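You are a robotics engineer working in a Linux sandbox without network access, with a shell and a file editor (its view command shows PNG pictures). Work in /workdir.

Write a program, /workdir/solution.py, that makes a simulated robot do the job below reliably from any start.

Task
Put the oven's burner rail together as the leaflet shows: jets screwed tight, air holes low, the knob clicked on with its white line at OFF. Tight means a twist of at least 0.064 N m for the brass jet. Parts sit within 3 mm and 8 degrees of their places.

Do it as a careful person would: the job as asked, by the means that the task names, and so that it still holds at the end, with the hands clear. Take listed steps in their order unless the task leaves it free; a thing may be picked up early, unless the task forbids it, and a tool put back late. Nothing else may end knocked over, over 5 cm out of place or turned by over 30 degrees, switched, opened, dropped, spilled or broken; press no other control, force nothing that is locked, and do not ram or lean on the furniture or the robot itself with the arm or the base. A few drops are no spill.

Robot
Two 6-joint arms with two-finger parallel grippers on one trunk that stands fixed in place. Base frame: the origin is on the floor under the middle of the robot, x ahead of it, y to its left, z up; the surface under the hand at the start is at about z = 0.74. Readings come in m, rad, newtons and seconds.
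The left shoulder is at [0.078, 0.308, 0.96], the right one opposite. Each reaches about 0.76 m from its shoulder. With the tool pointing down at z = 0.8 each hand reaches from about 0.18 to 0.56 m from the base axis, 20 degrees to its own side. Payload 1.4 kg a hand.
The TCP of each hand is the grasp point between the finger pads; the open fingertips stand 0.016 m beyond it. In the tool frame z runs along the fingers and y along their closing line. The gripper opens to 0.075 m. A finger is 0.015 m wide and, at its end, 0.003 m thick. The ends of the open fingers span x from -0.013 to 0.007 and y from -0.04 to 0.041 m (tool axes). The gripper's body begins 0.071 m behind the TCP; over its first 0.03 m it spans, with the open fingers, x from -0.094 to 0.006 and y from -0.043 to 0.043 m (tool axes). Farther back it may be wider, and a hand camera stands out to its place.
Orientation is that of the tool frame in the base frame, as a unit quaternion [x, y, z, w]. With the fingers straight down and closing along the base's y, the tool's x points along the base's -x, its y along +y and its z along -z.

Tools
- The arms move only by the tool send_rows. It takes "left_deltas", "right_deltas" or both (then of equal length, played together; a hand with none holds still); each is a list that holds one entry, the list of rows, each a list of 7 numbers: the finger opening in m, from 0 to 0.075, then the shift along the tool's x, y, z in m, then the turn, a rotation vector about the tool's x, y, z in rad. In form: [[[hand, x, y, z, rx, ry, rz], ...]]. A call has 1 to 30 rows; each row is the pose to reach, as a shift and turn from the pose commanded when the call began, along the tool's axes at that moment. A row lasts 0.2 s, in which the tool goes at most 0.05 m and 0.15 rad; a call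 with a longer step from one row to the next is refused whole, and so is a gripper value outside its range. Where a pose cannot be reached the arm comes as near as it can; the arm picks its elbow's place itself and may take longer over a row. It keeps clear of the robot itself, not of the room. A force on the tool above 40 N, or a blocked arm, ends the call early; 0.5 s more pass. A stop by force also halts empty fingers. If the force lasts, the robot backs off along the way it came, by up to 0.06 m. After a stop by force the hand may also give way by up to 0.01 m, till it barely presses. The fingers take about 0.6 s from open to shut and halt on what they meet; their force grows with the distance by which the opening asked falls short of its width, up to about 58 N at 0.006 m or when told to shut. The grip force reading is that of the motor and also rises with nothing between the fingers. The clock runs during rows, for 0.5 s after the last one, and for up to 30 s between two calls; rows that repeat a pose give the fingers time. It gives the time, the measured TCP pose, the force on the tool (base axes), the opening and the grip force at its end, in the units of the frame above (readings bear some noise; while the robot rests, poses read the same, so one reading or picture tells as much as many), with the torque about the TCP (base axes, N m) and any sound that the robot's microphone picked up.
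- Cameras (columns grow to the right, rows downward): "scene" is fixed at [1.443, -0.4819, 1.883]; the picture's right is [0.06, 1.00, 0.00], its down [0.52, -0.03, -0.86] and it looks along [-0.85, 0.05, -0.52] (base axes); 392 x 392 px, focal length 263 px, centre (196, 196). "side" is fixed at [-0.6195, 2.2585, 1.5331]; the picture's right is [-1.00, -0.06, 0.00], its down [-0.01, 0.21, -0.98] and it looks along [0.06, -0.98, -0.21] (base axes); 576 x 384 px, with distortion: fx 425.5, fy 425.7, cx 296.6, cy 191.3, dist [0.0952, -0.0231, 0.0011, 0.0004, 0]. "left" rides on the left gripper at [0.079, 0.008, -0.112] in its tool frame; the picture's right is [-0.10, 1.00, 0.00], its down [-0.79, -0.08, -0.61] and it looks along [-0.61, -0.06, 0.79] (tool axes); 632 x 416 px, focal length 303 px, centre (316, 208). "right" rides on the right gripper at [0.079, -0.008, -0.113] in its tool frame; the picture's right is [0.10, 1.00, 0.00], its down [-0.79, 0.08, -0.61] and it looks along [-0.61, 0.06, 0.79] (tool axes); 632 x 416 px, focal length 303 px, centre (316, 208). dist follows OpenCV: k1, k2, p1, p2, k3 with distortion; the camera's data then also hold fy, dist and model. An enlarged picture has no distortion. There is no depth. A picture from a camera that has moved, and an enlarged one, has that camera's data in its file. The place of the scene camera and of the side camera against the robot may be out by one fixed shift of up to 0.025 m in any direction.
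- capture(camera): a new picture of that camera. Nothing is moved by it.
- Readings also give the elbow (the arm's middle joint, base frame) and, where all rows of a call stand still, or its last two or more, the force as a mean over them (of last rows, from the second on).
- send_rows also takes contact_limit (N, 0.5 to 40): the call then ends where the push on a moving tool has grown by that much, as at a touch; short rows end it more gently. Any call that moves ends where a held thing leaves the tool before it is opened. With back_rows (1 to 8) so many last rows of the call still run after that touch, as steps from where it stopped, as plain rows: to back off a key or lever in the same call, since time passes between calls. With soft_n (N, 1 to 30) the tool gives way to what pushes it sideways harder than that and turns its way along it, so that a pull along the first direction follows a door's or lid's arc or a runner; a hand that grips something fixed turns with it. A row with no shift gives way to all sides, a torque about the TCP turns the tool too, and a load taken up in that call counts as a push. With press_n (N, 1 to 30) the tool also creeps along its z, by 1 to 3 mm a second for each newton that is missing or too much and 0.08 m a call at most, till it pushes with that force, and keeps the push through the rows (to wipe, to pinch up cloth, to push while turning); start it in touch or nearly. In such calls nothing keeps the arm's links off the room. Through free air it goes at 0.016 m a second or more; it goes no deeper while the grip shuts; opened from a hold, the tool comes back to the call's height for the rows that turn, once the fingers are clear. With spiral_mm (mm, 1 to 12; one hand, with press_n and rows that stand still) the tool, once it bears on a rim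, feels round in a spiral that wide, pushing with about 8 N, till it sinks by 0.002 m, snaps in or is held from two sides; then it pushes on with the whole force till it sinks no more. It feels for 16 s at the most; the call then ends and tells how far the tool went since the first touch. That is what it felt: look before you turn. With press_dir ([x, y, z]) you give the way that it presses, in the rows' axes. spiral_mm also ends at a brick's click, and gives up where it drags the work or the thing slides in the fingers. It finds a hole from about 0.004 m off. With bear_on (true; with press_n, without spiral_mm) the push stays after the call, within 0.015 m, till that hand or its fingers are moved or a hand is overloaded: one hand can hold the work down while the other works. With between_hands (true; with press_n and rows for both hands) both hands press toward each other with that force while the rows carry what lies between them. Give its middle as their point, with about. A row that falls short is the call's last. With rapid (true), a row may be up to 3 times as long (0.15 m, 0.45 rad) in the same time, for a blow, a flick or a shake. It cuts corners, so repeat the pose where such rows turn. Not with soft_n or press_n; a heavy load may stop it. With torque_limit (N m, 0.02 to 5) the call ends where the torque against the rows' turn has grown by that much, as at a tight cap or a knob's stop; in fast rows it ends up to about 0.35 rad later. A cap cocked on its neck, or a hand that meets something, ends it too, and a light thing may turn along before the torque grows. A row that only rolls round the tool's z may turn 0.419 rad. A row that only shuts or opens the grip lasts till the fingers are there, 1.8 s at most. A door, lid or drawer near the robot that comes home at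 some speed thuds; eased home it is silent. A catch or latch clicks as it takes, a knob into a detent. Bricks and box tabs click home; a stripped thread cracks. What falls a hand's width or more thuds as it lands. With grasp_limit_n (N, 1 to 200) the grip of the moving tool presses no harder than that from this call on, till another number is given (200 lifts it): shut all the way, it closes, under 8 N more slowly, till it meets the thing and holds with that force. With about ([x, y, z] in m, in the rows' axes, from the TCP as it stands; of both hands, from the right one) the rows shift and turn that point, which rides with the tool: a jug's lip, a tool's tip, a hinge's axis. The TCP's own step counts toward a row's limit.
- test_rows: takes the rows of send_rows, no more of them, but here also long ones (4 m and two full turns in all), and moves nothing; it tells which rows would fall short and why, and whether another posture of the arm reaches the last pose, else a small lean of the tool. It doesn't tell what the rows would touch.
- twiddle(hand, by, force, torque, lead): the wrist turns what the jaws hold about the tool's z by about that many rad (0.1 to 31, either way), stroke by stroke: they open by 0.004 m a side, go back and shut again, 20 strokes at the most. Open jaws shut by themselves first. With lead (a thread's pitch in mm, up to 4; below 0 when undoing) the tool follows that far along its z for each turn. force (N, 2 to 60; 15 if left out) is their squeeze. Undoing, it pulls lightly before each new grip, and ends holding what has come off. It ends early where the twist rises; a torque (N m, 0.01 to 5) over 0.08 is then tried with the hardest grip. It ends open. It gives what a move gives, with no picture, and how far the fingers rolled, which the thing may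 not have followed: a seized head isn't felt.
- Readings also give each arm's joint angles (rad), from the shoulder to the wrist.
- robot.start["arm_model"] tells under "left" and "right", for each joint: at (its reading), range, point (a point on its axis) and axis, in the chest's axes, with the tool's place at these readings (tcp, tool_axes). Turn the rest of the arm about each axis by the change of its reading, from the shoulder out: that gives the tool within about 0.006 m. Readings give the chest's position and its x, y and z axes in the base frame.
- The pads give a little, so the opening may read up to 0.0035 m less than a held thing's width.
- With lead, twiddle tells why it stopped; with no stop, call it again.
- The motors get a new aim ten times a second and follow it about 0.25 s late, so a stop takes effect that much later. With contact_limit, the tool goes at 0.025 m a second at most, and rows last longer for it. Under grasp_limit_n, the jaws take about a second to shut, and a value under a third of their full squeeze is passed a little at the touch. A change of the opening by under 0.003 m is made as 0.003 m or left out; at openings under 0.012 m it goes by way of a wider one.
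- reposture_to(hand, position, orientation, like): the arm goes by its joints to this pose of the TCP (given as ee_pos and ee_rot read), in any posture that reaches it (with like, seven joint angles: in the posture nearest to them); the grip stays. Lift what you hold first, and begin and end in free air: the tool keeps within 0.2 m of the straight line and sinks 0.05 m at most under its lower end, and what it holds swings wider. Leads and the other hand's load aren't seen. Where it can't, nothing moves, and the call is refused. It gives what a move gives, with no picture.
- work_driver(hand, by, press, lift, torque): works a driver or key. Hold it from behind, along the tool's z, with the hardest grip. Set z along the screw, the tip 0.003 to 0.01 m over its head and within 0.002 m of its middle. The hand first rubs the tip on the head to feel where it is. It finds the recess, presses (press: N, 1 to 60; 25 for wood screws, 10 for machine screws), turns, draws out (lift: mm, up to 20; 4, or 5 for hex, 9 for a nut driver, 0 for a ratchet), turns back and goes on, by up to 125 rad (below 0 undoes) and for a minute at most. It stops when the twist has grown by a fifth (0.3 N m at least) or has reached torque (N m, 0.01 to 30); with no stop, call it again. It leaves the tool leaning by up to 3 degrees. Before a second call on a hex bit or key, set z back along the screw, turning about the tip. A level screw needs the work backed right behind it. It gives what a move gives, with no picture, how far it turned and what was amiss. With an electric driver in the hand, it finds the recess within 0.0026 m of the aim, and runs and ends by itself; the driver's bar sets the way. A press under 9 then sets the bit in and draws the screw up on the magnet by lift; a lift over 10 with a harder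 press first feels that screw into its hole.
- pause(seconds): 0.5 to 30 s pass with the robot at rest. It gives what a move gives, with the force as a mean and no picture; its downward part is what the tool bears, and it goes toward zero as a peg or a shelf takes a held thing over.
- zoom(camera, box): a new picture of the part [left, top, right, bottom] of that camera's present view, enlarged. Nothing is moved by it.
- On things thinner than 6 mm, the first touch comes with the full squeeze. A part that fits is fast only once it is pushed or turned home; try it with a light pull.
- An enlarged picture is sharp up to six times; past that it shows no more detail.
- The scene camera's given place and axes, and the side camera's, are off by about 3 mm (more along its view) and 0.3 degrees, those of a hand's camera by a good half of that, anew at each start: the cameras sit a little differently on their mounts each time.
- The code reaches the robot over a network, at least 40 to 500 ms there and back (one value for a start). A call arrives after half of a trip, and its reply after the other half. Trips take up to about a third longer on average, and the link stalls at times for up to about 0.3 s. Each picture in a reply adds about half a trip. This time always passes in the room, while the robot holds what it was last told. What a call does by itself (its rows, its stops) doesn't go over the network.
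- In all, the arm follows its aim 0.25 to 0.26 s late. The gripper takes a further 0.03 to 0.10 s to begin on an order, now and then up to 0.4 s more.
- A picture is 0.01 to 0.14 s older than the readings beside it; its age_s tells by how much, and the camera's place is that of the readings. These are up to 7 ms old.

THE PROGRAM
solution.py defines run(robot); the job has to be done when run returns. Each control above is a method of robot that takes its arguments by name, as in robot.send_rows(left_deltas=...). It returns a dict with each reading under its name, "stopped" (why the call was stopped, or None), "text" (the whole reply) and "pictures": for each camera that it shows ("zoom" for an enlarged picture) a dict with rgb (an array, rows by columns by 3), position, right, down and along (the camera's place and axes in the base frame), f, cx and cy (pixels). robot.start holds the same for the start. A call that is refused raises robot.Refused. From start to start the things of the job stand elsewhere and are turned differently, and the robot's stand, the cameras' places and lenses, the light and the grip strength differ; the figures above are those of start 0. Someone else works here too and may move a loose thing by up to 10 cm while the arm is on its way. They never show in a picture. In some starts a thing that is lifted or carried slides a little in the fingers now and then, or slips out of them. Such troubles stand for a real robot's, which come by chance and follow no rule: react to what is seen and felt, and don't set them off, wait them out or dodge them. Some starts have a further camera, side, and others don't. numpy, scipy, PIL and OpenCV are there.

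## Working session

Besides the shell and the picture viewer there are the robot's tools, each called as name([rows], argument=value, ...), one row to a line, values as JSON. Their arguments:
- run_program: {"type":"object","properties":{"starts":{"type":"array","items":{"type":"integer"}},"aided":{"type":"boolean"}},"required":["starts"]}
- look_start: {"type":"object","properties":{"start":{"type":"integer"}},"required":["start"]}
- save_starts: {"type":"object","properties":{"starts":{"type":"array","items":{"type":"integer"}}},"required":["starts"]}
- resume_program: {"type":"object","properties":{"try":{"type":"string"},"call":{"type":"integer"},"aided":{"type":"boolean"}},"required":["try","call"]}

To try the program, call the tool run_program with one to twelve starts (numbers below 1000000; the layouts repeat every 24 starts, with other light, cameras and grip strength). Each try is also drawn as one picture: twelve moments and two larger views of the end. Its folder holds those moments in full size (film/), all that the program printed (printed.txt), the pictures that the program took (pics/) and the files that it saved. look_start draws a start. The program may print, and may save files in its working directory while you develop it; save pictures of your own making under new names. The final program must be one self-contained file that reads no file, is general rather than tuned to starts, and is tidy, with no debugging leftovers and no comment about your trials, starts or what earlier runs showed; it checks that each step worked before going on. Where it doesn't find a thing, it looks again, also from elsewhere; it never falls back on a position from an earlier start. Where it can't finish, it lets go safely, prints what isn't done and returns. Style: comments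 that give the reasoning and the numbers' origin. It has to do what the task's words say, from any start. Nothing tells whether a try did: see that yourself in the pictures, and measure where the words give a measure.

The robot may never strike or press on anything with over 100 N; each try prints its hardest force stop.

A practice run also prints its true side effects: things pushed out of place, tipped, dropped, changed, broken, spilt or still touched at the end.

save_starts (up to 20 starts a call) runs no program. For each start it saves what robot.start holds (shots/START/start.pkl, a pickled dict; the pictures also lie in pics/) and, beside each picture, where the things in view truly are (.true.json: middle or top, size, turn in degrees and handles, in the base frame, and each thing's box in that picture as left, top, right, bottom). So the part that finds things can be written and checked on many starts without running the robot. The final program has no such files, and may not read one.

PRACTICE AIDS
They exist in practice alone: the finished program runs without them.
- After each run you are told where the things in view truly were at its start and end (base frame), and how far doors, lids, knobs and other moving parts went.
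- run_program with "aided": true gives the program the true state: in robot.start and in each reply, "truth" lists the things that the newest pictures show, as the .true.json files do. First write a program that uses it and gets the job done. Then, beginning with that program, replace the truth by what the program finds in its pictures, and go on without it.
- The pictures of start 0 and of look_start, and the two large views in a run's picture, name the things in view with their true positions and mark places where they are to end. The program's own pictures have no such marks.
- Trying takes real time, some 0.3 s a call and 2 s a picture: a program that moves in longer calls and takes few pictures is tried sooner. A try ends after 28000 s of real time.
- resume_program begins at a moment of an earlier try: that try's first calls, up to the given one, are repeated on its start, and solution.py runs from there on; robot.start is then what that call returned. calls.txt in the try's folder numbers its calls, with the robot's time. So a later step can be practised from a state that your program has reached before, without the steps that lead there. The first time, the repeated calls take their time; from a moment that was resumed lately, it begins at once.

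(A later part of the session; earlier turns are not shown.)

```bash
cd /workdir; head -c 29000 src/h_job.py
```

```text
# ---------------------------------------------------------------------------- the job

# Hand poses as (x, y, z, azimuth, tilt). From the surveys the two cameras cover all the table in reach.
PARK = {"left": (0.23, 0.50, 0.97, 0, 0), "right": (0.27, -0.42, 0.97, 0, 0)}
SURVEY = {"left": [(0.41, 0.26, 0.96, 0, 0.22), (0.47, 0.36, 0.96, 0, 0.35), (0.34, 0.33, 0.96, 0, 0.1), (0.26, 0.3, 0.96, 0, 0), PARK["left"]],
          "right": [(0.41, -0.05, 0.96, 0.15, 0.22), (0.45, -0.14, 0.96, 0.15, 0.35), (0.34, -0.08, 0.96, 0.15, 0.1), (0.26, -0.08, 0.96, 0.15, 0)]}
CARRY_GRIP = 40     # N
SCREW_GRIP = 38     # N; the pads then slip on a jet at 0.2 to 0.6 N m, which its thread bears
TWIST = 0.15        # N m beyond the wrist's friction: over twice the 0.064 that counts as tight
KNOB_TWIST = 0.3    # N m; the knob turns on its shaft at about 0.15
THREAD = 3.8 * MM   # how far a jet sinks in its three turns
SOCKET = 12 * MM    # how far a tube reaches into a burner head
MISSES = 3          # after so many vain visits to its seat, a part is set down and taken anew
PATIENCE = 30       # steps for one seat; it takes 2 to 7 when all goes well


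class Job:
    def __init__(self, robot):
        self.robot, self.world = robot, World(Calibration())
        self.arms = [Arm(robot, side, self.world.calibration) for side in ("left", "right")]
        self.planner, self.scout = Planner(self.world, self.arms), Scout(self.world)
        self.hold, self.parked, self.views, self.bound_for = None, set(), [], None
        places = zip(("first", "middle", "last"), STUDS, (LONG_TUBE, SHORT_TUBE, LONG_TUBE), (LARGE_HEAD, SMALL_HEAD, LARGE_HEAD))
        jets, tubes, heads = [], [], []
        for place, stud, tube, head in places:
            jets.append(Seat(place + " jet", JET, stud + UP * THREAD, 9 * MM - THREAD, home=stud))
            tubes.append(Seat(place + " mixer tube", tube, stud, JET.height, base=jets[-1]))
            heads.append(Seat(place + " burner head", head, stud + UP * (tube.height - SOCKET), SOCKET, base=tubes[-1]))
        self.seats = [*jets, *tubes, *heads, Seat("knob", KNOB, SHAFT + UP * 7 * MM, 5.3 * MM, home=SHAFT + UP * 0.6 * MM)]

    # ------------------------------------------------------------------------ getting about

    def travel(self, arm, goal):
        """Take a hand to a pose, once the other one is out of the way."""
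        for other in self.arms:
            if other is not arm:
                self.park(other)
        self.parked.discard(arm)
        self.bound_for = arm, arm.reach(goal)
        arm.follow(self.planner.route(arm, goal, self.hold))

    def park(self, arm):
        if arm not in self.parked:
            *place, azimuth, tilt = PARK[arm.side]
            arm.follow(self.planner.route(arm, Pose(place, pointing(azimuth, tilt))))
            self.parked.add(arm)

    def rise(self, arm, height):
        arm.follow(arm.straight(raised(arm, arm.pose, arm.pose.p[2] + height), 0.015))

    def survey(self, thorough=False):
        for arm in self.arms:
            for *place, azimuth, tilt in SURVEY[arm.side]:
                arm.grip = 0.075
                self.travel(arm, Pose(place, pointing(azimuth, tilt)))
                view = self.scout.scan(arm, thorough)
                if arm.side in self.world.calibration.sighted:
                    self.views.append(view)
                if thorough and not self.scout.missing():
                    return

    def look_around(self, point, distance):
        """Take a hand to one place after another from which a point shows."""
        for arm, hand in self.planner.lookouts(point, distance):
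            arm.grip = 0.075
            self.travel(arm, hand)
            yield arm

    def find_all(self):
        """Look for what is missing: round where it was last seen, then over the whole table."""
        for shape in self.scout.missing():
            if shape in self.scout.trail and shape in self.scout.missing():
                for arm in self.look_around(np.r_[self.scout.trail[shape][:2], TABLE], 0.17):
                    self.scout.scan(arm, True)
                    if shape not in self.scout.missing():
                        break
        if self.scout.missing():
            self.survey(True)
        if self.scout.missing():
            raise Mishap("not found: " + ", ".join(shape.name for shape in self.scout.missing()))

    # ------------------------------------------------------------------------ handling a part

    def fetch(self, seat):
        """Pick up a part for a seat or, if none can be got at, the part that stands nearest to one."""
        self.find_all()
        loose = self.world.loose()
        wanted = [part for part in loose if part.shape is seat.shape]
        plan = self.planner.plan(wanted, seat)
        apart = {part: min(np.linalg.norm(part.mid - other.mid) for other in wanted) for part in loose if part not in wanted}
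        for part in sorted(apart, key=apart.get):
            if plan is None and apart[part] < 0.12:
                plan = self.planner.plan([part], self.seat_for(part.shape))
        if plan is None:
            for part in wanted:   # perhaps it isn't lying as it seemed to
                self.scout.forget(part)
            raise Mishap(f"no hand can get at the {seat.shape.name}")
        DEBUG('plan', plan[1], plan[0])
        part = plan[1].part
        if part.votes or part.circled or part.shape is KNOB and elevation(part.pose) < 75 * DEG:
            return self.pick(*plan)
        # Which way round it is decides how to take it. If no side tells, a look in the fingers or at another spot will.
        part.circled = True
        for arm in itertools.islice(self.look_around(part.mid, 0.1), 4):
            if not self.scout.check(arm, part):
                return self.scout.forget(part)
            if part.votes:
                return

    def seat_for(self, shape):
        return next(seat for seat in self.seats if seat.shape is shape and not seat.part)

    def pick(self, hand, hold):
        """Grasp a part and lift it; but if the look from above it spoils the plan, leave it."""
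        arm, part, planned = hold.arm, hold.part, hold.part.pose
        arm.grip = opening_for(hold.width)
        above = clearing(hand, part)
        self.travel(arm, raised(arm, hand, hand.p[2] + above + 0.035))
        self.scout.scan(arm)
        for close in (False, True):
            if close:
                arm.settle(hand.shifted(UP * above))
                if not self.scout.check(arm, part):
                    self.scout.forget(part)
            # The hand follows the part's shift and its turn about the upright.
            shift, turned = part.mid - planned @ part.shape.mid, part.pose.minus(planned)[3:]
            hand, planned = hand.swung(UP * turned[2], part.mid - shift).shifted(shift), part.pose
            changed = part not in self.world.parts or np.linalg.norm(shift) > 0.02 or np.linalg.norm(turned) > 30 * DEG
            if changed or not self.planner.allows(arm, hand, arm.grip):
                return DEBUG('replan', shift, turned)
        arm.settle(hand, 2.5 * MM, 2.2 * MM)
        hold.pose = hold.taken = arm.pose.inv() @ part.pose
        self.world.parts.remove(part)
        self.hold = hold
        arm.set_grip(0, CARRY_GRIP)
        DEBUG('grip', arm)
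        if abs(arm.opening - hold.width) > 5 * MM:
            self.let_go(part.pose)
            raise Mishap(f"the fingers didn't close on the {part.shape.name} as planned")
        arm.load = part.shape.weight
        self.rise(arm, 0.025)

    def let_go(self, pose):
        """Open the fingers on a part that will rest at this pose, and lift them clear."""
        arm, part = self.hold.arm, self.hold.part
        part.pose, part.circled, width, self.hold = pose, False, self.hold.width, None
        self.world.parts.append(part)
        arm.load = 0.0
        arm.set_grip(opening_for(width))
        self.rise(arm, clearing(arm.pose, part) + 0.01)
        return part

    def set_down(self):
        """Put the held part on the table so that it can be taken up in a better way."""
        hold, arm, seat = self.hold, self.hold.arm, self.seat_for(self.hold.shape)
        _, hand, then = self.planner.setting(hold, seat, arm.pose.p)
        if hand is None:
            raise Mishap(f"no place to set the {hold.shape.name} down")
        DEBUG('set', hand, then)
        self.travel(arm, hand.shifted(UP * 0.03))
        arm.settle(hand.shifted(UP * 0.02))
        planned = hand @ hold.pose
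        self.scout.measure_hold(arm.look(arm.pose @ hold.pose @ hold.shape.mid, hold.shape.size + hold.slack() / 2 + 0.012), hold)
        # If it has pivoted in the fingers, the hand makes up for that as far as it can.
        better = planned @ hold.pose.inv()
        hand = better if self.planner.allows(arm, better, opening_for(hold.width)) else hand
        lowest = min((hand @ hold.pose @ hold.shape.skin)[:, 2].min(), (hand @ TIPS)[:, 2].min())
        arm.press([(hand.shifted(UP * (TABLE + gap * MM - lowest)), push) for gap, push in ((12, 0), (4, 0), (-1, 0.5))])
        DEBUG('at', arm, hand)
        self.planner.rested.append(Part(hold.shape, hold.part.pose))
        part = self.let_go(then.pose)
        seat.misses = 0
        if not self.scout.check(arm, part):
            self.scout.forget(part)

    def mount(self, seat, hand):
        """Lower the held part onto its seat by sight, and let go once it is seen to be on."""
        hold, arm = self.hold, self.hold.arm
        spin = Pose(R=self.world.rail.R.T @ hand.R @ hold.pose.R)
        self.travel(arm, raised(arm, hand, hand.p[2] + seat.guide + 0.025 + hold.slack()))
        if hold.slack():
            self.scout.measure_hold(arm.look(arm.pose @ hold.pose.p, hold.shape.height), hold)
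            hand = self.world.rail @ Pose(seat.foot) @ spin @ hold.pose.inv()
            if not self.planner.allows(arm, hand, opening_for(hold.width)):
                raise Mishap(f"the {seat.name} has slipped in the fingers")
        for gap in (0.022, 0.007):
            arm.settle(hand.shifted(UP * (seat.guide + gap)))
            target, _ = self.scout.measure_seat(arm, seat, hold)
            hand = target @ spin @ hold.pose.inv()
            if np.linalg.norm((hand.p - arm.pose.p)[:2]) > 0.025 or not self.planner.allows(arm, hand, opening_for(hold.width)):
                raise Mishap(f"the way to the {seat.name}'s seat has changed")
        if hold.part.votes <= 0:
            seat.misses = MISSES
            raise Mishap(f"the {seat.name} may be the wrong way round")
        seat.misses += 1
        centred = False
        for force in (3, 4.5, 6, 8):   # an outstretched arm needs more to give way sideways
            if not centred:
                arm.settle(hand.shifted(UP * (seat.guide + 0.005)), 1.2 * MM)
            # Down into the chamfer, then a light push, and only then the rest of the way.
            arm.press([(hand.shifted(UP * (seat.guide * share + gap * MM)), force * push)
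                       for share, gap, push in ((1, 1, 0), (1, -2, 0), (1, -2, 0.5), (1, -2, 1), (0.5, -1, 1), (0, 0, 1))[3 * centred:]])
            DEBUG('at', arm, hand)
            target, _ = self.scout.measure_seat(arm, seat, hold)
            hand = target @ spin @ hold.pose.inv()
            off = (arm.pose @ hold.pose).p - target.p
            DEBUG('seated', seat, off)
            if off[2] < min(0.55 * seat.guide, 6 * MM) and np.hypot(*off[:2]) < 3 * MM:
                break
            if not self.planner.allows(arm, hand, opening_for(hold.width)):
                raise Mishap(f"the {seat.name} has slipped in the fingers")
            centred = not centred and np.hypot(*off[:2]) < 1.5 * MM and off[2] < seat.guide
            if not centred:
                self.rise(arm, max(seat.guide - off[2], 0) + 0.006)
        else:
            raise Mishap(f"the {seat.name} didn't go on")
        if seat.shape is KNOB:
            # It may be on without a click having been heard, so whatever happens it is let go, not pulled at.
            with contextlib.suppress(Mishap):
                self.click_on(hand)
        seat.done = seat.shape is not JET
        seat.part, hold.part.seat = hold.part, seat
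        self.let_go(seat.pose(self.world.rail))
        self.confirm(seat, arm)

    def click_on(self, hand):
        """The knob's spring clip takes at 18 to 28 N; the push grows until it does."""
        arm, arm.snapped = self.hold.arm, False
        for force in (18, 24, 30, 34):
            if not arm.snapped:
                arm.press([(hand, force * share) for share in (0.4, 0.8, 1)])
                DEBUG('at', arm, hand)

    def standing(self, seat, arm):
        """The pose of a part put on its seat, and the nudge from there to where the seat's part
        is seen; None unless it sits squarely there."""
        try:
            target, view = self.scout.measure_seat(arm, seat)
        except Mishap:
            return None
        spread = spread_of(np.array([2, 2, 4]), np.array([3, 3, 6]))
        found = locate(view, seat.shape, spun(seat.shape, target), spread, 0.012, self.world.things(seat.part)[1:])
        DEBUG('standing', seat, found, target)
        off = found.pose.minus(target)
        seat.part.count(mark_vote(view, seat.shape, found.pose))
        highest = (seat.home - seat.foot)[2] * seat.done + (2.5 if seat.shape is JET or seat.shape is KNOB else 3.5) * MM
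        square = np.hypot(*off[:2]) < 3 * MM and off[2] < highest and np.hypot(*off[3:5]) < 8 * DEG
        return (target, off) if found.match > 0.8 * GOOD and square and seat.part.votes > 0 else None

    def confirm(self, seat, arm=None):
        """Make sure that a seat's part sits right. It counts as loose again only if three views agree."""
        arms = itertools.chain([arm] if arm else [], self.look_around(seat.part.mid, 0.1))
        for arm in itertools.islice(arms, 3):
            if seen := self.standing(seat, arm):
                return seen
        part, seat.part, seat.done = seat.part, None, False
        part.seat = None
        if not arm or not self.scout.check(arm, part):
            self.scout.forget(part)
        raise Mishap(f"the {seat.name} doesn't sit right")

    def aligned(self, seat, arm, hands):
        """Hand poses about a jet, corrected by sight. The arm's error differs along the stroke,
        so the jet is measured from both ends and the middle."""
        marks, sights = [len(hands) - 1, len(hands) // 2, 0], []
        for k in marks:
            self.travel(arm, hands[k].shifted(UP * 0.025))
            seen = self.standing(seat, arm)
            if not seen:
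                self.confirm(seat)
                raise Mishap(f"the {seat.name} doesn't show from where it is to be turned")
            sights.append((arm.q, arm.pose.inv() @ seen[0].p))
        errors = [arm.pose_at(q) @ point - self.world.rail @ seat.foot for q, point in sights]
        DEBUG('errors', errors)
        shifts = np.vander(np.arange(len(hands)), 3) @ np.polyfit(marks, errors, 2)
        return [hand.shifted(shift) for hand, shift in zip(hands, shifts)]

    def screw(self, seat):
        """Turn a jet stroke by stroke until it stops one stroke and, gripped anew, the next at its start."""
        arm, hands = self.planner.strokes(seat)
        DEBUG('strokes', arm, hands)
        arm.grip = opening = opening_for(2 * JET.radius)
        hands = self.aligned(seat, arm, hands)
        forth, start = [arm.reach(hand) for hand in hands], hands[0]
        trim, stopped, tight = np.zeros(3), False, False
        # The thread takes three turns; five allow for strokes that slip.
        for _ in range(int(5 * 2 * np.pi / STROKE_STEP / (len(hands) - 1)) + 2):
            off = arm.pose.p - start.p
            if np.hypot(*off[:2]) > 4.5 * MM or abs(off[2]) > 3.5 * MM:
                arm.settle(start, 3 * MM, 3 * MM)
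            arm.set_grip(0, SCREW_GRIP)
            DEBUG('stroke0', arm, start)
            if abs(arm.opening - 2 * JET.radius) > 4 * MM:
                arm.set_grip(opening)
                break
            # Unless it bears down, the wandering arm may lift the jet off before the thread has caught.
            before, stopped = stopped, arm.follow(forth[1:], push=2.5, torque_limit=TWIST)
            reached = np.argmin(np.linalg.norm(forth - arm.q, axis=1))
            DEBUG('stroke1', arm, hands[reached], stopped, int(reached))
            arm.set_grip(opening)
            if tight := before and stopped and reached <= 3:
                break
            # The way back is a little higher. It ends about as far off each time, so that is allowed for.
            arm.follow([arm.reach(hands[k].shifted(trim * (1 - k / (reached + 1)) + UP * min(1.5 * k, 5) * MM))
                        for k in range(reached, -1, -1)])
            trim = np.clip(trim + 0.6 * (start.p - arm.pose.p), -8 * MM, 8 * MM)
        self.rise(arm, 0.03)
        _, off = self.confirm(seat, arm)
        if not tight or off[2] > -0.4 * THREAD:
            raise Mishap(f"the {seat.name} isn't down and tight")
        seat.done = True

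    def turn_to_off(self, seat, twist):
        """Turn the clicked-on knob by its fin, which is seen to stand askew by twist."""
        seat.part.pose = seat.pose(self.world.rail) @ Pose(R=turn(UP * twist))
        picks = [pick for pick in self.planner.picks(seat.part) if pick[2].width < KNOB.radius]
        if not picks:
            raise Mishap("no hand can get at the knob's fin")
        _, hand, hold = picks[0]
        arm, hold.arm.grip = hold.arm, opening_for(hold.width)
        self.travel(arm, hand.shifted(UP * 0.025))
        seen = self.standing(seat, arm)
        if not seen:
            raise Mishap("the knob doesn't show from where it is to be turned")
        knob = seen[0].nudged(seen[1] * (1, 1, 1, 0, 0, 1))
        hand = knob @ hold.pose.inv()
        arm.settle(hand, 2 * MM, 2.5 * MM)
        arm.set_grip(0, CARRY_GRIP)
        arm.follow([arm.reach(hand.swung(-UP * seen[1][5] * k / 8, knob.p)) for k in range(1, 9)], torque_limit=KNOB_TWIST)
        arm.set_grip(opening_for(hold.width))
        self.rise(arm, 0.03)

    # ------------------------------------------------------------------------ the whole

    def step(self, seat):
        if self.hold:
            cost, hand = self.planner.mounting(self.hold, seat) if self.hold.shape is seat.shape else (np.inf, None)
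            return self.mount(seat, hand) if np.isfinite(cost) and seat.misses < MISSES and not seat.part else self.set_down()
        return self.screw(seat) if seat.part else self.fetch(seat)

    def recover(self):
        """After a mishap: shun its pose, note a part that has left the fingers, and get the hands clear."""
        if self.bound_for:
            self.planner.troubled.append(self.bound_for)
        if self.hold and self.hold.arm.opening < self.hold.width - 5 * MM:
            self.hold.part.pose = self.hold.arm.pose @ self.hold.pose
            self.scout.forget(self.hold.part)
            self.hold.arm.load, self.hold = 0.0, None
        for arm in self.arms:
            if arm not in self.parked:
                with contextlib.suppress(Mishap):
                    if not self.hold and arm.grip == 0:
                        arm.set_grip(min(arm.opening + SPARE, 0.075))
                    self.rise(arm, float(np.clip(TABLE + 0.2 - arm.pose.p[2], 0, 0.035)))

    def take_stock(self):
        self.survey()
        self.find_all()
        self.world.carve(self.views)

    def inspect(self):
        """Whether the finished rail is right as it is. A head at its height vouches for the tube under it."""
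        for seat in self.seats[-4:]:
            try:
                _, off = self.confirm(seat)
            except Mishap:
                if seat.base and not seat.part:
                    self.confirm(seat.base)
                raise
        if abs(off[5]) < 4 * DEG:   # half of what is allowed
            return True
        self.turn_to_off(seat, off[5])
        return False

    def run(self):
        """Take the next open step until none is left. Gives the last mishap if one step fails too often."""
        tries, inspected = collections.Counter(), False
        while not inspected:
            seat = next((seat for seat in self.seats if not seat.done), None)
            tries[seat] += 1
            try:
                if self.world.table is None:
                    self.take_stock()
                elif seat:
                    self.step(seat)
                else:
                    inspected = self.inspect()
                if tries[seat] > PATIENCE and not inspected:
                    raise Mishap("no way was found")
            except Mishap as mishap:
                DEBUG('mishap', mishap)
                self.recover()
                if tries[seat] > PATIENCE:
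                    return mishap
        return None

    def withdraw(self):
        """Put down what is still held, and take both hands out of the way."""
        with contextlib.suppress(Mishap):
            if self.hold:
                self.set_down()
        with contextlib.suppress(Mishap):
            if self.hold:   # with no better place for it, it is lowered onto whatever lies below
                arm, pose = self.hold.arm, self.hold.arm.pose @ self.hold.pose
                drop = (pose @ self.hold.shape.skin)[:, 2].min() - self.world.floor(pose.p)
                arm.follow(arm.straight(arm.pose.shifted(-UP * drop)), contact_limit=10)
        with contextlib.suppress(Mishap):
            if self.hold:
                self.let_go(self.hold.arm.pose @ self.hold.pose)
        for arm in self.arms:
            with contextlib.suppress(Mishap):
                self.park(arm)


def run(robot):
    job = Job(robot)
    trouble = job.run()
    job.withdraw()
    if trouble:
        undone = ", ".join(seat.name for seat in job.seats if not seat.done) or "the last look over the rail"
        print(f"Stopped: {trouble}. Not done: {undone}.")
    else:
        print("The burner rail is put together.")
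```

```bash
cd /workdir; cat dev/mk.sh dev/rec.py dev/fitrec.py dev/dbg.py dev/ed.py; cat dev/s.sh dev/v.sh; ls runs | tail -20; df -h /workdir | tail -1; free -m
```

```text
cd /workdir; cat src/*.py dev/rec.py dev/fitrec.py dev/dbg.py $1 > solution.py; python3 -c "import solution"

import pickle as _pk, os as _os
LOG=[]
class Rec:
    """logs all calls; with /workdir/replay.txt ('run N') the first N calls are answered from that run's log"""
    def __init__(s,robot):
        s._r=robot; s.start=robot.start; s.Refused=robot.Refused; s.old=[]
        if 'arm_model' not in robot.start or _os.path.exists('/workdir/replay.txt'):
            run,n=open('/workdir/replay.txt').read().split()
            L=_pk.load(open('/workdir/runs/'+run+'/log.pkl','rb')); s.start=L[0][2]
            s.old=[l for l in L if l[0] not in('note','start')][:int(n)]
        LOG.append(('start',{},s.start))
    def __getattr__(s,n):
        f=getattr(s._r,n)
        def g(**kw):
            if s.old:
                k,kw0,r=s.old.pop(0); assert k==n,('replay differs',ncalls(),k,n); kw=kw0
                if not s.old: print('--- live from call',ncalls()+1)
            else: r=f(**kw)
            LOG.append((n,kw,r)); return r
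        return g
def note(*a): LOG.append(('note',a,None))
def ncalls(): return sum(1 for l in LOG if l[0] not in('note','start'))
def dump(): _pk.dump(LOG,open('log.pkl','wb'))
np.set_printoptions(linewidth=200,suppress=True,precision=1)
def show(e): return '%s mm %s deg'%(e[:3]*1e3,np.degrees(e[3:]))

FITS=[]; _depth=[0]; _look=Arm.look; _locate=locate; _fit=fit
def _P(p): return (p.p,p.R)
def _lk(s,*a):
    v=_look(s,*a); v.call=ncalls(); return v
Arm.look=_lk
def _wrap(f,kind):
    def g(views,shape,guesses,spread,radius,others=(),*more):
        import sys as _s
        _depth[0]+=1
        try: r=f(views,shape,guesses,spread,radius,others,*more)
        finally: _depth[0]-=1
        if not _depth[0] and r.pose is not None:
            fr=_s._getframe(1)
            while fr.f_code.co_name.startswith('<'): fr=fr.f_back
            FITS.append(dict(kind=kind,by=fr.f_code.co_name,views=[(v.call,_P(v.eye),_P(v.hand),v.opening) for v in (views if type(views) is list else [views])],shape=shape.name,
                guesses=[_P(x) for x in (guesses if kind=='locate' else [guesses])],spread=spread,radius=radius,others=[(s.name,_P(p)) for s,p in others],pose=_P(r.pose),match=r.match,count=r.count))
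        return r
    return g
locate=_wrap(_locate,'locate'); fit=_wrap(_fit,'fit')

import time as _time, traceback as _tb
class Halt(Exception): pass
def STOP(): raise Halt()
OUT=[]; _t0=_time.time()
def sn(shape): return ''.join(w[:2] for w in shape.name.split())
def mm(v): return np.round(np.asarray(v)*1e3,1).tolist()
def e6(e): return '%s %s'%(mm(e[:3]),np.round(np.degrees(e[3:]),1).tolist())
def hp(h): return '%s az%.0f t%.0f'%(mm(h.p),np.degrees(heading(-np.cross(h.R[:,1],-UP))),tilt_of(h)/DEG)
def tru(shape,mid):
    T=[t for l in LOG[-3:] if l[2] for t in l[2].get('truth',[]) if t['name']==shape.name]
    if not T: return ''
    t=min(T,key=lambda t:np.linalg.norm(t['centre']-mid)); return 'true%s y%.0f t%.0f'%(mm(t['centre']),t['yaw'],t.get('tilt',-1))
def extra(r): return [l for l in r['text'].split('\n') if l and not l.startswith(('left_','right_','chest','time','stops so far')) and 'joints allow' not in l]
def DEBUG(k,*a):
    if k=='rail': s='%.2f n%d'%(a[0].match,a[0].count)
    elif k=='vote': s='%s %d'%(sn(a[0].shape),a[1])
    elif k in('check','identify'):
        m=a[1].pose@a[0].shape.mid; s='%s %.2f n%d %s el%.0f %s %s'%(sn(a[0].shape),a[1].match,a[1].count,mm(m),elevation(a[1].pose)/DEG,a[2:] or '',tru(a[0].shape,m))
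    elif k=='hold': s='%.2f change %s at %s'%(a[2].match,e6(a[1].minus(a[0].pose)),mm(a[1].p))
    elif k=='base': s='%.2f %s'%(a[0].match,e6(a[0].pose.minus(a[1])))
    elif k=='plan': s='%s %s %s w%.0f'%(a[0].arm.side,sn(a[0].shape),hp(a[1]),a[0].width*1e3)
    elif k in('at','stroke0','stroke1'): s='%s F%s T%s op%.1f %s %s'%(e6(a[0].pose.minus(a[1])),a[0].force.tolist(),a[0].reply[a[0].side+'_torque'],a[0].opening*1e3,a[2:] or '',extra(a[0].reply) or '')
    elif k=='settle':
        A=a[0]; J=A.kin.forward(a[2])[1]; g=-J[2]/STIFFNESS; e=A.kin.inverse(A.read)-a[2]+A.trim
        s='%s w%.2f op%.0f'%(mm(A.pose.p-a[1].p),A.load+g@e/(g@g),A.opening*1e3)
    elif k=='grip': s='%.1f %s'%(a[0].opening*1e3,a[0].reply[a[0].side+'_gripper_force'])
    elif k=='set': s='%s el%.0f'%(hp(a[0]),elevation(a[1].pose)/DEG)
    elif k=='seated': s='%s %s'%(a[0].name,mm(a[1]))
    elif k=='standing': s='%s %.2f %s %s'%(a[0].name,a[1].match,e6(a[1].pose.minus(a[2])),tru(a[0].shape,a[1].pose.p))
    elif k=='strokes': s='%s %s .. %s'%(a[0].side,hp(a[1][0]),hp(a[1][-1]))
    elif k=='errors': s=str(mm(a[0]))
    else: s=' '.join(map(str,a))
    t=next((l[2]['time'] for l in LOG[::-1] if l[2] and 'time' in l[2]),0)
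    OUT.append('%d %.0fs %s %s'%(ncalls(),t,k,s.replace(', ',',')))
    if k=='mishap':
        DEBUG.n+=1
        if DEBUG.n>MAXMISHAPS: STOP()
DEBUG.n=0; MAXMISHAPS=9
_run=run
def run(robot):
    robot=Rec(robot)
    try: main(robot)
    except Halt: print('halt at',ncalls())
    except Exception: OUT.append(_tb.format_exc()); print('CRASH',_tb.format_exc()[-300:])
    finally:
        dump(); _pk.dump(FITS,open('fits.pkl','wb')); open('dbg.txt','w').write('\n'.join(OUT)+'\n'); print('mishaps',DEBUG.n,'wall %.0f'%(_time.time()-_t0))
def main(robot): _run(robot)
class Live(BaseException): pass
def upto(robot):
    """replays the job as far as the log goes and hands it over"""
    job=Job(robot); real=robot._r
    class Trap:
        def __getattr__(s,n):
            def g(**kw): raise Live()
            return g
    robot._r=Trap()
    try: job.run()
    except Live: pass
    robot._r=real; OUT.clear(); return job
def sub(f,a,b,n=1):
    f='/workdir/'+f; s=open(f).read(); assert s.count(a)>=1,(f,a); open(f,'w').write(s.replace(a,b) if n==0 else s.replace(a,b,n))
def between(f,a,b,new):
    f='/workdir/'+f; s=open(f).read(); i=s.index(a); j=s.index(b,i); open(f,'w').write(s[:i]+new+s[j:])
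A,B,C,D,E,F,G,H=['src/'+x+'.py' for x in 'a_geom b_shapes c_view d_arm e_world f_planner g_scout h_job'.split()]
# overview: plans, mishaps, replans, sets
for r in "$@"; do echo "== $r"; grep -E ' (plan|mishap|replan|set|strokes) |Error|Traceback' /workdir/runs/$r/dbg.txt | awk '{n=$1; $1="";$2=""; if($0==l){c++}else{if(c)printf " x%d",c+1; printf "\n%s%s",n,substr($0,2,100); c=0}; l=$0} END{print ""}' | sed -e 's/\.[0-9]//g' -e 's/left/L/' -e 's/right/R/' | tail -${T:-40}; done
# usage: v.sh run from to [exclude-regex]
awk -v a=$2 -v b=$3 '$1+0>=a && $1+0<=b || !($1 ~ /^[0-9]+$/)' /workdir/runs/$1/dbg.txt | grep -v -E " (${4:-rail|identify}) " | grep -v 'check.*False' | sed -e 's/\["[a-z]* joints allow[^"]*"\]*//' -e 's/the commanded pose is now the measured one//' | cut -c1-${W:-170}
032_start55
032_start57
032_start59
032_start62
032_start65
032_start76
033_start62
034_start62
035_start74
035_start75
035_start78
035_start82
035_start85
035_start87
035_start88
035_start90
035_start92
035_start93
035_start94
035_start95
/dev/vda        252G  9.0G   73G  11% /
               total        used        free      shared  buff/cache   available
Mem:            3984         351        2728          13        1139        3633
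Swap:              0           0           0
```

```bash
cd /workdir; cat dev/fl.py dev/t23.py dev/t24.py dev/off.py dev/replay.py dev/pic.py dev/rep.py; ls runs/035* | head -40; du -sh runs
```

```text
# loader of recorded fits
exec(open('/workdir/dev/off.py').read())
import os
SH={s.name:s for s in [*KIT,RAIL]}
class Run:
    def __init__(s,run):
        s.run=run; L=pickle.load(open('/workdir/runs/%s/log.pkl'%run,'rb')); s.calls=[L[0]]+[l for l in L if l[0] not in('note','start')]
        f='/workdir/runs/%s/fits.pkl'%run
        s.fits=pickle.load(open(f if os.path.exists(f) else '/tmp/fits_%s.pkl'%run,'rb'))
        for f in s.fits: f['call']=max(v[0] for v in f['views']); f['run']=s
    def view(s,v):
        r=s.calls[v[0]]; pic=r[2]['pictures']['zoom' if r[0]=='zoom' else r[1]['camera']]
        return View(pic,Pose(*v[1]),Pose(*v[2]),v[3])
def VS(f): return [f['run'].view(v) for v in f['views']]
def OT(f): return [(SH[n],Pose(*p)) for n,p in f['others']]
def GS(f): return [Pose(*g) for g in f['guesses']]
def tag(f): return '%s:%d'%(f['run'].run.split('start')[1],f['call'])
import re,sys,glob,collections,numpy as np
D=collections.defaultdict(list)
for f in sorted(sum((glob.glob('/workdir/runs/%s_*/dbg.txt'%r) for r in sys.argv[1:]),[])):
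    seen=set()
    for l in open(f):
        m=re.match(r'(\d+) \d+s (identify|check) (\w+) (-?[\d.]+) n(\d+) (\[.*?\]) el(-?\d+) (\S*) true(\[.*?\]) y\S+ t(\d+)',l)
        if not m: continue
        p,t=np.array(eval(m[6])),np.array(eval(m[9])); ok=np.linalg.norm(p-t)<22
        kind=m[2] if m[2]=='identify' else 'close' if 'True' in m[8] else 'far'
        key=(kind,m[3],ok,tuple(np.round(p/30)))
        if not ok and key in seen: continue
        seen.add(key); D[kind,m[3],ok].append((float(m[4]),int(m[5]),f.split('/')[-2][-2:]+':'+m[1]))
for kind in('identify','close','far'):
  for s in('brje','lomitu','shmitu','labuhe','smbuhe','gakn'):
    T=sorted(D[kind,s,True]); F=sorted(D[kind,s,False])[::-1]
    if T: print(kind,s,'true n%d'%len(T),'low',[x[0] for x in T[:6]],'med',T[len(T)//2][0],'| false n%d'%len(F),[x for x in F[:5] if x[0]>0.42])
exec(open('/workdir/dev/fl.py').read())
out=[]
for run in sys.argv[1:]:
    R=Run(run); by=collections.defaultdict(list)
    for f in R.fits:
        if f['by']=='best_of' and f['kind']=='fit' and f['shape']=='burner rail' and 20<f['call']<470: by[f['call']].append(f)
    for call,fs in by.items():
        f=max(fs,key=lambda f:f['match'])
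        if not 0.3<f['match']<0.76 or f['count']<150: continue
        V=VS(f); best=Pose(*f['pose']); rail=GS(f)[0]; sp=f['spread']; ot=OT(f)
        base=fit(V,RAIL,rail,sp,2*MM,ot,best); res=[base.match]
        ray=unit(best.p-V[0].eye.p)
        def tr(ds,reach): return max(fit(V,RAIL,rail,sp,reach*MM,ot,best.shifted(d)).match for d in ds)
        res+=[tr([best.R[:,0]*s*MM for s in(-8,8)],5),tr([0*UP],14),tr([ray*s*MM for s in(-8,8)],5),tr([UP*s*MM for s in(-5,5)],5)]
        out.append(res)
        if max(res)>res[0]+0.04: print(tag(f),np.round(res,2).tolist())
    del R
o=np.array(out); print(len(o),'gains>0.04:',((o[:,1:]-o[:,:1])>0.04).sum(0))
import pickle,sys,glob,json,time
for f in sorted(glob.glob('/workdir/src/[a-h]_*.py')): exec(compile(open(f).read(),f,'exec'))
np.set_printoptions(linewidth=200,suppress=True,precision=1)
def DEBUG(*a): pass
class Fake:
    """plays whole pictures of a log; zoom by resampling"""
    def __init__(s,run):
        s.L=pickle.load(open(run+'/log.pkl','rb')); s.start=s.L[0][2]; s.nz=0
    def stops(s):
        last=s.start
        for k,a,r in s.L[1:]:
            if k=='note': continue
            if 'left_ee_pos' in r: last=r
            if k=='capture': s.pic=r['pictures'][a['camera']]; yield a['camera'],last
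    def capture(s,camera): return {'pictures':{camera:s.pic}}
    def zoom(s,camera,box):
        s.nz+=1
        p=s.pic;l,t,r,b=box;k=632/(r-l)
        im=cv2.resize(p['rgb'][t:b,l:r],None,fx=k,fy=k,interpolation=cv2.INTER_CUBIC)
        return {'pictures':{'zoom':dict(p,rgb=im,f=p['f']*k,cx=(p['cx']-l)*k,cy=(p['cy']-t)*k)}}
def truth(start):
    th={}
    for f in glob.glob(f'/workdir/shots/{start%24}/pics/*.true.json'):
        for t in json.load(open(f))['things']: th[(t['name'],tuple(t.get('centre',t.get('top'))))]=t
    return list(th.values())
def draw(view,items,txt=''):
    im=view.rgb[...,::-1].copy()
    for shape,pose in items:
        for p in view.outline(shape,pose,[(s,q) for s,q in items if q is not pose],spacing=5)[1]: cv2.circle(im,(int(p[0]*8),int(p[1]*8)),5,(0,255,0),-1,cv2.LINE_AA,3)
    im=im[::-1,::-1].copy(); cv2.putText(im,txt,(3,14),0,.5,(255,255,0),1); return im
def sheet(ims,cols,scale=1,out='/tmp/m1.png'):
    ims=[cv2.resize(i,None,fx=scale,fy=scale,interpolation=cv2.INTER_AREA) for i in ims]
    h=max(i.shape[0] for i in ims);w=max(i.shape[1] for i in ims);M=np.zeros((-(-len(ims)//cols)*h,cols*w,3),np.uint8)
    for k,i in enumerate(ims): M[k//cols*h:k//cols*h+i.shape[0],k%cols*w:k%cols*w+i.shape[1]]=i
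    cv2.imwrite(out,M)
def surveyed(st,verbose=False):
    R=Fake(f'/workdir/runs/020_start{st}'); cal=Calibration(); W=World(cal); S=Scout(W); A={s:Arm(R,s,cal) for s in('left','right')}
    views=[];o=''
    for side,last in R.stops():
        arm=A[side]; arm.take(last); v=arm.look(); F=S.sight_rail(arm,[v]); o+=' %d'%(F is not None)
        if side in cal.sighted: views.append(v)
    return R,W,A,views,o
def drawq(view,shape,pose,others=(),txt=''):
    """outline coloured by how well each point matches: green good, red off, blue no edge"""
    im=view.rgb[...,::-1].copy(); pts,u,n=view.outline(shape,pose,others); size=view.pixel_size(pose@shape.mid)
    off,h=view.find_edges(u,n,3,shape.yellow(pts)); err=np.hypot(0.4,0.12*MM/size)
    for p,o,hh in zip(u,off,h): cv2.circle(im,(int(p[0]*8),int(p[1]*8)),12,(255,0,0) if hh<0.07 else (0,255,0) if abs(o)<1.5*err else (0,0,255),-1,cv2.LINE_AA,3)
    im=im[::-1,::-1].copy(); cv2.putText(im,txt,(3,14),0,.5,(255,255,0),1); return im
# offline replay: exec after setting RUN, N; leaves job
import pickle,sys,glob,json,time
for f in sorted(glob.glob('/workdir/src/[a-h]_*.py'))+['/workdir/dev/rec.py','/workdir/dev/fitrec.py','/workdir/dev/dbg.py']: exec(compile(open(f).read(),f,'exec'))
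class End(BaseException): pass
class Play:
    class Refused(Exception): pass
    def __init__(s,run,n):
        L=pickle.load(open('/workdir/runs/'+run+'/log.pkl','rb')); s.start=L[0][2]; s.old=[l for l in L if l[0] not in('note','start')][:n]; LOG.append(L[0])
    def __getattr__(s,n):
        def g(**kw):
            if not s.old: raise End()
            l=s.old.pop(0); assert l[0]==n,(ncalls(),l[0],n); LOG.append(l); return l[2]
        return g
def replay(run,n):
    job=Job(Play(run,n))
    try: job.run()
    except (End,Halt): pass
    return job
import pickle,sys,cv2,numpy as np
# usage: pic.py out cols scale run:call ...   (pictures straight from the log, turned upright)
out,cols,scale=sys.argv[1],int(sys.argv[2]),float(sys.argv[3]); ims=[]; C={}
for a in sys.argv[4:]:
    run,ns=a.split(':')
    if run not in C: C[run]=[l for l in pickle.load(open('/workdir/runs/'+run+'/log.pkl','rb')) if l[0] not in('note','start')]
    for n in ns.split(','):
        n=int(n)
        while not C[run][n-1][2].get('pictures'): n-=1
        p=list(C[run][n-1][2]['pictures'].values())[0]; n=str(n)
        im=cv2.resize(p['rgb'][::-1,::-1,::-1].copy(),None,fx=scale*632/p['rgb'].shape[1],fy=scale*632/p['rgb'].shape[1],interpolation=cv2.INTER_AREA)
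        cv2.putText(im,run[-2:]+':'+n,(3,12),0,0.4,(0,255,0),1); ims.append(im)
h=max(i.shape[0] for i in ims);w=max(i.shape[1] for i in ims)
M=np.zeros(((len(ims)+cols-1)//cols*h,cols*w,3),np.uint8)
for k,i in enumerate(ims): M[k//cols*h:k//cols*h+i.shape[0],k%cols*w:k%cols*w+i.shape[1]]=i
cv2.imwrite(out,M)
import pickle,sys,numpy as np
L=[l for l in pickle.load(open(sys.argv[1]+'/log.pkl','rb')) if l[0] not in('note','start')]
a,b=int(sys.argv[2]),int(sys.argv[3])
for i in range(a,min(b,len(L))+1):
    k,kw,r=L[i-1]
    if k in('zoom','capture'): print(i,k); continue
    s=kw.get('hand') or ('left' if 'left_deltas' in kw else 'right')
    o={x:v for x,v in kw.items() if 'deltas' not in x}
    if s+'_deltas' in kw: o['n']=len(kw[s+'_deltas'][0]); o['g']=round(kw[s+'_deltas'][0][-1][0],4)
    print(i,k,s,o,'t',r.get('time'),np.round(np.array(r[s+'_ee_pos'])*1e3,1).tolist(),'F',r[s+'_contact_force'],'T',r[s+'_torque'],'op',r[s+'_opening'],r[s+'_gripper_force'],r['stopped'],[l for l in r['text'].split('\n') if l and not l.startswith(('left_','right_','chest','time'))])
runs/035_start74:
calls.txt
film
film.png
pics
printed.txt
solution.py

runs/035_start75:
calls.txt
dbg.txt
film
film.png
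fits.pkl
log.pkl
pics
printed.txt
solution.py

runs/035_start78:
calls.txt
dbg.txt
film
film.png
fits.pkl
log.pkl
pics
printed.txt
solution.py

runs/035_start82:
calls.txt
dbg.txt
film
film.png
fits.pkl
log.pkl
pics
printed.txt
solution.py
7.3G	runs
```

```bash
cd /workdir; for s in 74 95; do echo == $s; cat runs/035_start$s/printed.txt; tail -3 runs/035_start$s/calls.txt | cut -c1-200; ls runs/035_start$s/pics | wc -l; ls -la --time-style=full-iso runs/035_start$s | head -12; done; ls -la runs/035_start75; ls runs/035_start75/pics | head; dmesg 2>/dev/null | tail -5
```

```text
== 74
406 1029.6 s send_rows
407 1030.8 s pause
408 1031.0 s capture
216
total 1388
drwxr-xr-x  4 agent agent    4096 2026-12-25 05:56:47.797627415 +0000 .
drwxr-xr-x 88 agent agent    4096 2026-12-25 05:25:19.993558417 +0000 ..
-rw-r--r--  1 agent agent    8140 1970-01-01 00:00:00.000000000 +0000 calls.txt
drwxr-xr-x  2 agent agent    4096 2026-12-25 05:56:47.761627414 +0000 film
-rw-r--r--  1 agent agent 1278266 1970-01-01 00:00:00.000000000 +0000 film.png
drwxr-xr-x  2 agent agent   12288 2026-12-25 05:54:05.853990936 +0000 pics
-rw-r--r--  1 agent agent       0 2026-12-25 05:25:18.428832658 +0000 printed.txt
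-rw-r--r--  1 agent agent  104027 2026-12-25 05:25:17.911518449 +0000 solution.py
== 95
501 1366.1 s send_rows
502 1367.5 s pause
503 1367.9 s capture
258
total 1300
drwxr-xr-x  4 agent agent    4096 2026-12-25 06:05:17.825646056 +0000 .
drwxr-xr-x 88 agent agent    4096 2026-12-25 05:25:19.993558417 +0000 ..
-rw-r--r--  1 agent agent   10172 1970-01-01 00:00:00.000000000 +0000 calls.txt
drwxr-xr-x  2 agent agent    4096 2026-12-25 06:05:17.781646054 +0000 film
-rw-r--r--  1 agent agent 1186649 1970-01-01 00:00:00.000000000 +0000 film.png
drwxr-xr-x  2 agent agent   12288 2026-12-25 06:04:32.037644382 +0000 pics
-rw-r--r--  1 agent agent       0 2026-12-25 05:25:17.601558330 +0000 printed.txt
-rw-r--r--  1 agent agent  104027 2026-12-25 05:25:17.060069290 +0000 solution.py
total 153400
drwxr-xr-x  4 agent agent      4096 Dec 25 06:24 .
drwxr-xr-x 88 agent agent      4096 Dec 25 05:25 ..
-rw-r--r--  1 agent agent     16125 Jan  1  1970 calls.txt
-rw-r--r--  1 agent agent     33572 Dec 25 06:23 dbg.txt
drwxr-xr-x  2 agent agent      4096 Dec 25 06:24 film
-rw-r--r--  1 agent agent   1319381 Jan  1  1970 film.png
-rw-r--r--  1 agent agent    610524 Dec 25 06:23 fits.pkl
-rw-r--r--  1 agent agent 154948895 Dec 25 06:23 log.pkl
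drwxr-xr-x  2 agent agent     16384 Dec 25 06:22 pics
-rw-r--r--  1 agent agent        53 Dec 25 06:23 printed.txt
-rw-r--r--  1 agent agent    104027 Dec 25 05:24 solution.py
000_left.json
000_left.png
000_right.json
000_right.png
000_scene.json
000_scene.png
000_side.json
000_side.png
005_left.json
005_left.png
```

```bash
cd /workdir; python3 dev/t23.py 032 035; T=30 sh dev/s.sh 035_start90 035_start94 035_start75
```

```text
identify brje true n54 low [0.4, 0.51, 0.53, 0.6, 0.62, 0.63] med 0.72 | false n1 [(0.59, 41, '90:26')]
identify lomitu true n35 low [0.39, 0.52, 0.68, 0.72, 0.75, 0.75] med 0.79 | false n7 [(0.49, 49, '65:636'), (0.46, 79, '65:629'), (0.46, 78, '65:628')]
identify shmitu true n17 low [0.69, 0.7, 0.73, 0.74, 0.75, 0.77] med 0.81 | false n2 [(0.64, 141, '94:506')]
identify labuhe true n32 low [0.14, 0.85, 0.86, 0.86, 0.86, 0.87] med 0.92 | false n41 [(0.89, 176, '65:11')]
identify smbuhe true n15 low [0.8, 0.8, 0.81, 0.82, 0.82, 0.82] med 0.83 | false n3 [(0.79, 165, '78:11'), (0.54, 159, '90:33'), (0.49, 160, '57:28')]
identify gakn true n16 low [0.75, 0.78, 0.81, 0.82, 0.82, 0.82] med 0.86 | false n2 [(0.46, 70, '90:19')]
close brje true n197 low [0.33, 0.52, 0.55, 0.59, 0.62, 0.63] med 0.76 | false n2 []
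close lomitu true n66 low [0.58, 0.63, 0.67, 0.69, 0.69, 0.7] med 0.8 | false n1 []
close shmitu true n60 low [0.62, 0.62, 0.63, 0.64, 0.67, 0.67] med 0.75 | false n0 []
close labuhe true n31 low [0.7, 0.7, 0.72, 0.73, 0.73, 0.74] med 0.82 | false n0 []
close smbuhe true n15 low [0.7, 0.71, 0.72, 0.73, 0.73, 0.74] med 0.77 | false n1 [(0.44, 174, '90:635')]
close gakn true n17 low [0.72, 0.82, 0.82, 0.83, 0.86, 0.86] med 0.87 | false n0 []
far brje true n181 low [0.0, 0.42, 0.44, 0.47, 0.5, 0.53] med 0.7 | false n2 []
far lomitu true n94 low [0.51, 0.53, 0.54, 0.55, 0.56, 0.57] med 0.76 | false n0 []
far shmitu true n54 low [0.48, 0.5, 0.51, 0.53, 0.59, 0.59] med 0.74 | false n0 []
far labuhe true n106 low [0.77, 0.77, 0.78, 0.78, 0.79, 0.79] med 0.87 | false n0 []
far smbuhe true n62 low [0.54, 0.58, 0.61, 0.64, 0.65, 0.65] med 0.77 | false n1 []
far gakn true n86 low [0.54, 0.54, 0.55, 0.59, 0.62, 0.63] med 0.78 | false n0 []
== 035_start90
772 replan [0. 0. 0.] [0. 0. 0.]
776 plan L smbuhe [354,651,766] az45 t28 w42
780 replan [0. 0. 0.] [0. 0. 0.]
784 plan L smbuhe [354,651,766] az45 t28 w42
788 replan [0. 0. 0.] [0. 0. 0.]
792 plan L smbuhe [354,651,767] az45 t28 w42
796 replan [0. 0. 0.] [0. 0. 0.]
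800 plan L smbuhe [354,651,767] az45 t28 w42
807 replan [0. 0. 0.] [0. 0. 0.]
811 plan L smbuhe [354,650,766] az45 t28 w42
815 replan [0. 0. 0.] [0. 0. 0.]
819 plan L smbuhe [354,651,767] az45 t28 w42
823 replan [0. 0. 0.] [0. 0. 0.]
827 plan L smbuhe [354,651,767] az45 t28 w42
831 replan [0. 0. 0.] [0. 0. 0.]
835 plan L smbuhe [354,651,766] az45 t28 w42
839 replan [0. 0. 0.] [0. 0. 0.]
843 plan L smbuhe [354,651,766] az45 t28 w42
847 replan [0. 0. 0.] [0. 0. 0.]
851 plan L smbuhe [354,651,766] az45 t28 w42
855 replan [0. 0. 0.] [0. 0. 0.]
859 plan L smbuhe [354,651,767] az45 t28 w42
863 replan [0. 0. 0.] [0. 0. 0.]
867 plan L smbuhe [354,651,766] az45 t28 w42
871 replan [0. 0. 0.] [0. 0. 0.]
875 plan L smbuhe [354,651,766] az45 t28 w42
879 replan [0. 0. 0.] [0. 0. 0.]
883 plan L smbuhe [354,651,766] az45 t28 w42
887 replan [0. 0. 0.] [0. 0. 0.]
887 mishap no way was found
== 035_start94

40 plan L brje [355,138,760] az-11 t35 w18
51 set [357,251,762] az-105 t-38 el90
61 plan L brje [356,258,761] az-60 t20 w18
91 strokes L [580,246,802] az71 t20 .. [581,251,802] az-83 t20
152 plan L brje [407,169,759] az-80 t-0 w18
162 set [360,158,762] az-60 t-0 el-0
171 plan L brje [352,159,761] az-60 t35 w18
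181 set [359,150,761] az-90 t-38 el90
190 plan L brje [355,159,763] az-30 t20 w18
224 strokes L [582,160,802] az48 t28 .. [584,167,802] az-78 t28
285 plan L brje [450,154,760] az21 t28 w18
295 set [357,162,762] az-60 t28 el0
304 plan R brje [363,155,760] az119 t40 w18
319 set [357,25,763] az120 t-32 el90
328 plan L brje [359,30,765] az-75 t28 w18
360 strokes L [583,75,801] az40 t40 .. [588,85,801] az-86 t40
413 mishap stopped in row 4 (L hand): the force on the tool passed its limit at 40 N (the readings a
414 strokes L [583,75,801] az33 t40 .. [588,85,801] az-86 t40
447 plan L lomitu [435,218,788] az-15 t20 w25
456 plan L lomitu [437,219,790] az-15 t20 w25
488 plan L shmitu [406,335,786] az-0 t28 w25
500 mishap stopped in row 12 (L hand): the held thing left the tool; the commanded pose is now the m
506 mishap no hand can get at the short mixer tube x7
541 plan L shmitu [497,291,769] az116 t-45 w25
553 plan L shmitu [497,288,770] az115 t-45 w25
575 mishap the middle mixer tube may be the wrong way round
== 035_start75
96 strokes L [518,205,803] az51 t10 .. [518,206,803] az-103 t10
155 plan R brje [298,66,759] az127 t-32 w18
175 set [290,52,762] az135 t45 el90
184 plan L brje [286,60,760] az-135 t28 w18
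224 strokes L [514,121,803] az28 t10 .. [515,121,803] az-126 t10
287 plan L brje [271,171,761] az-30 t-0 w18
297 set [281,118,760] az-45 t0 el0
306 plan R brje [278,121,761] az-45 t35 w18
312 mishap the arm fell short
313 plan R brje [280,122,760] az-45 t35 w18
318 mishap the arm fell short
319 plan R brje [281,122,760] az-45 t35 w18
324 mishap the arm fell short
325 plan R brje [281,121,760] az-44 t35 w18
330 mishap the arm fell short
331 plan L brje [284,119,760] az-45 t20 w18
342 set [280,119,766] az-135 t20 el0
351 plan L brje [287,123,761] az-135 t35 w18
361 set [282,111,760] az-75 t-38 el90
370 plan L brje [281,122,765] az-105 t20 w18
410 strokes L [509,35,802] az47 t20 .. [512,40,802] az-107 t20
477 plan L lomitu [487,308,805] az-0 t20 w25
517 plan L shmitu [286,304,788] az-0 t-0 w25
520 plan L shmitu [284,307,790] az-0 t-0 w25
554 plan L lomitu [365,265,806] az-15 t20 w25
585 mishap the hand doesn't come to its place
608 plan L labuhe [322,-169,769] az-30 t20 w56
648 plan L smbuhe [366,172,766] az-30 t20 w42
682 plan R labuhe [266,-68,767] az135 t35 w56
724 plan L gakn [375,72,766] az-62 t35 w12
```

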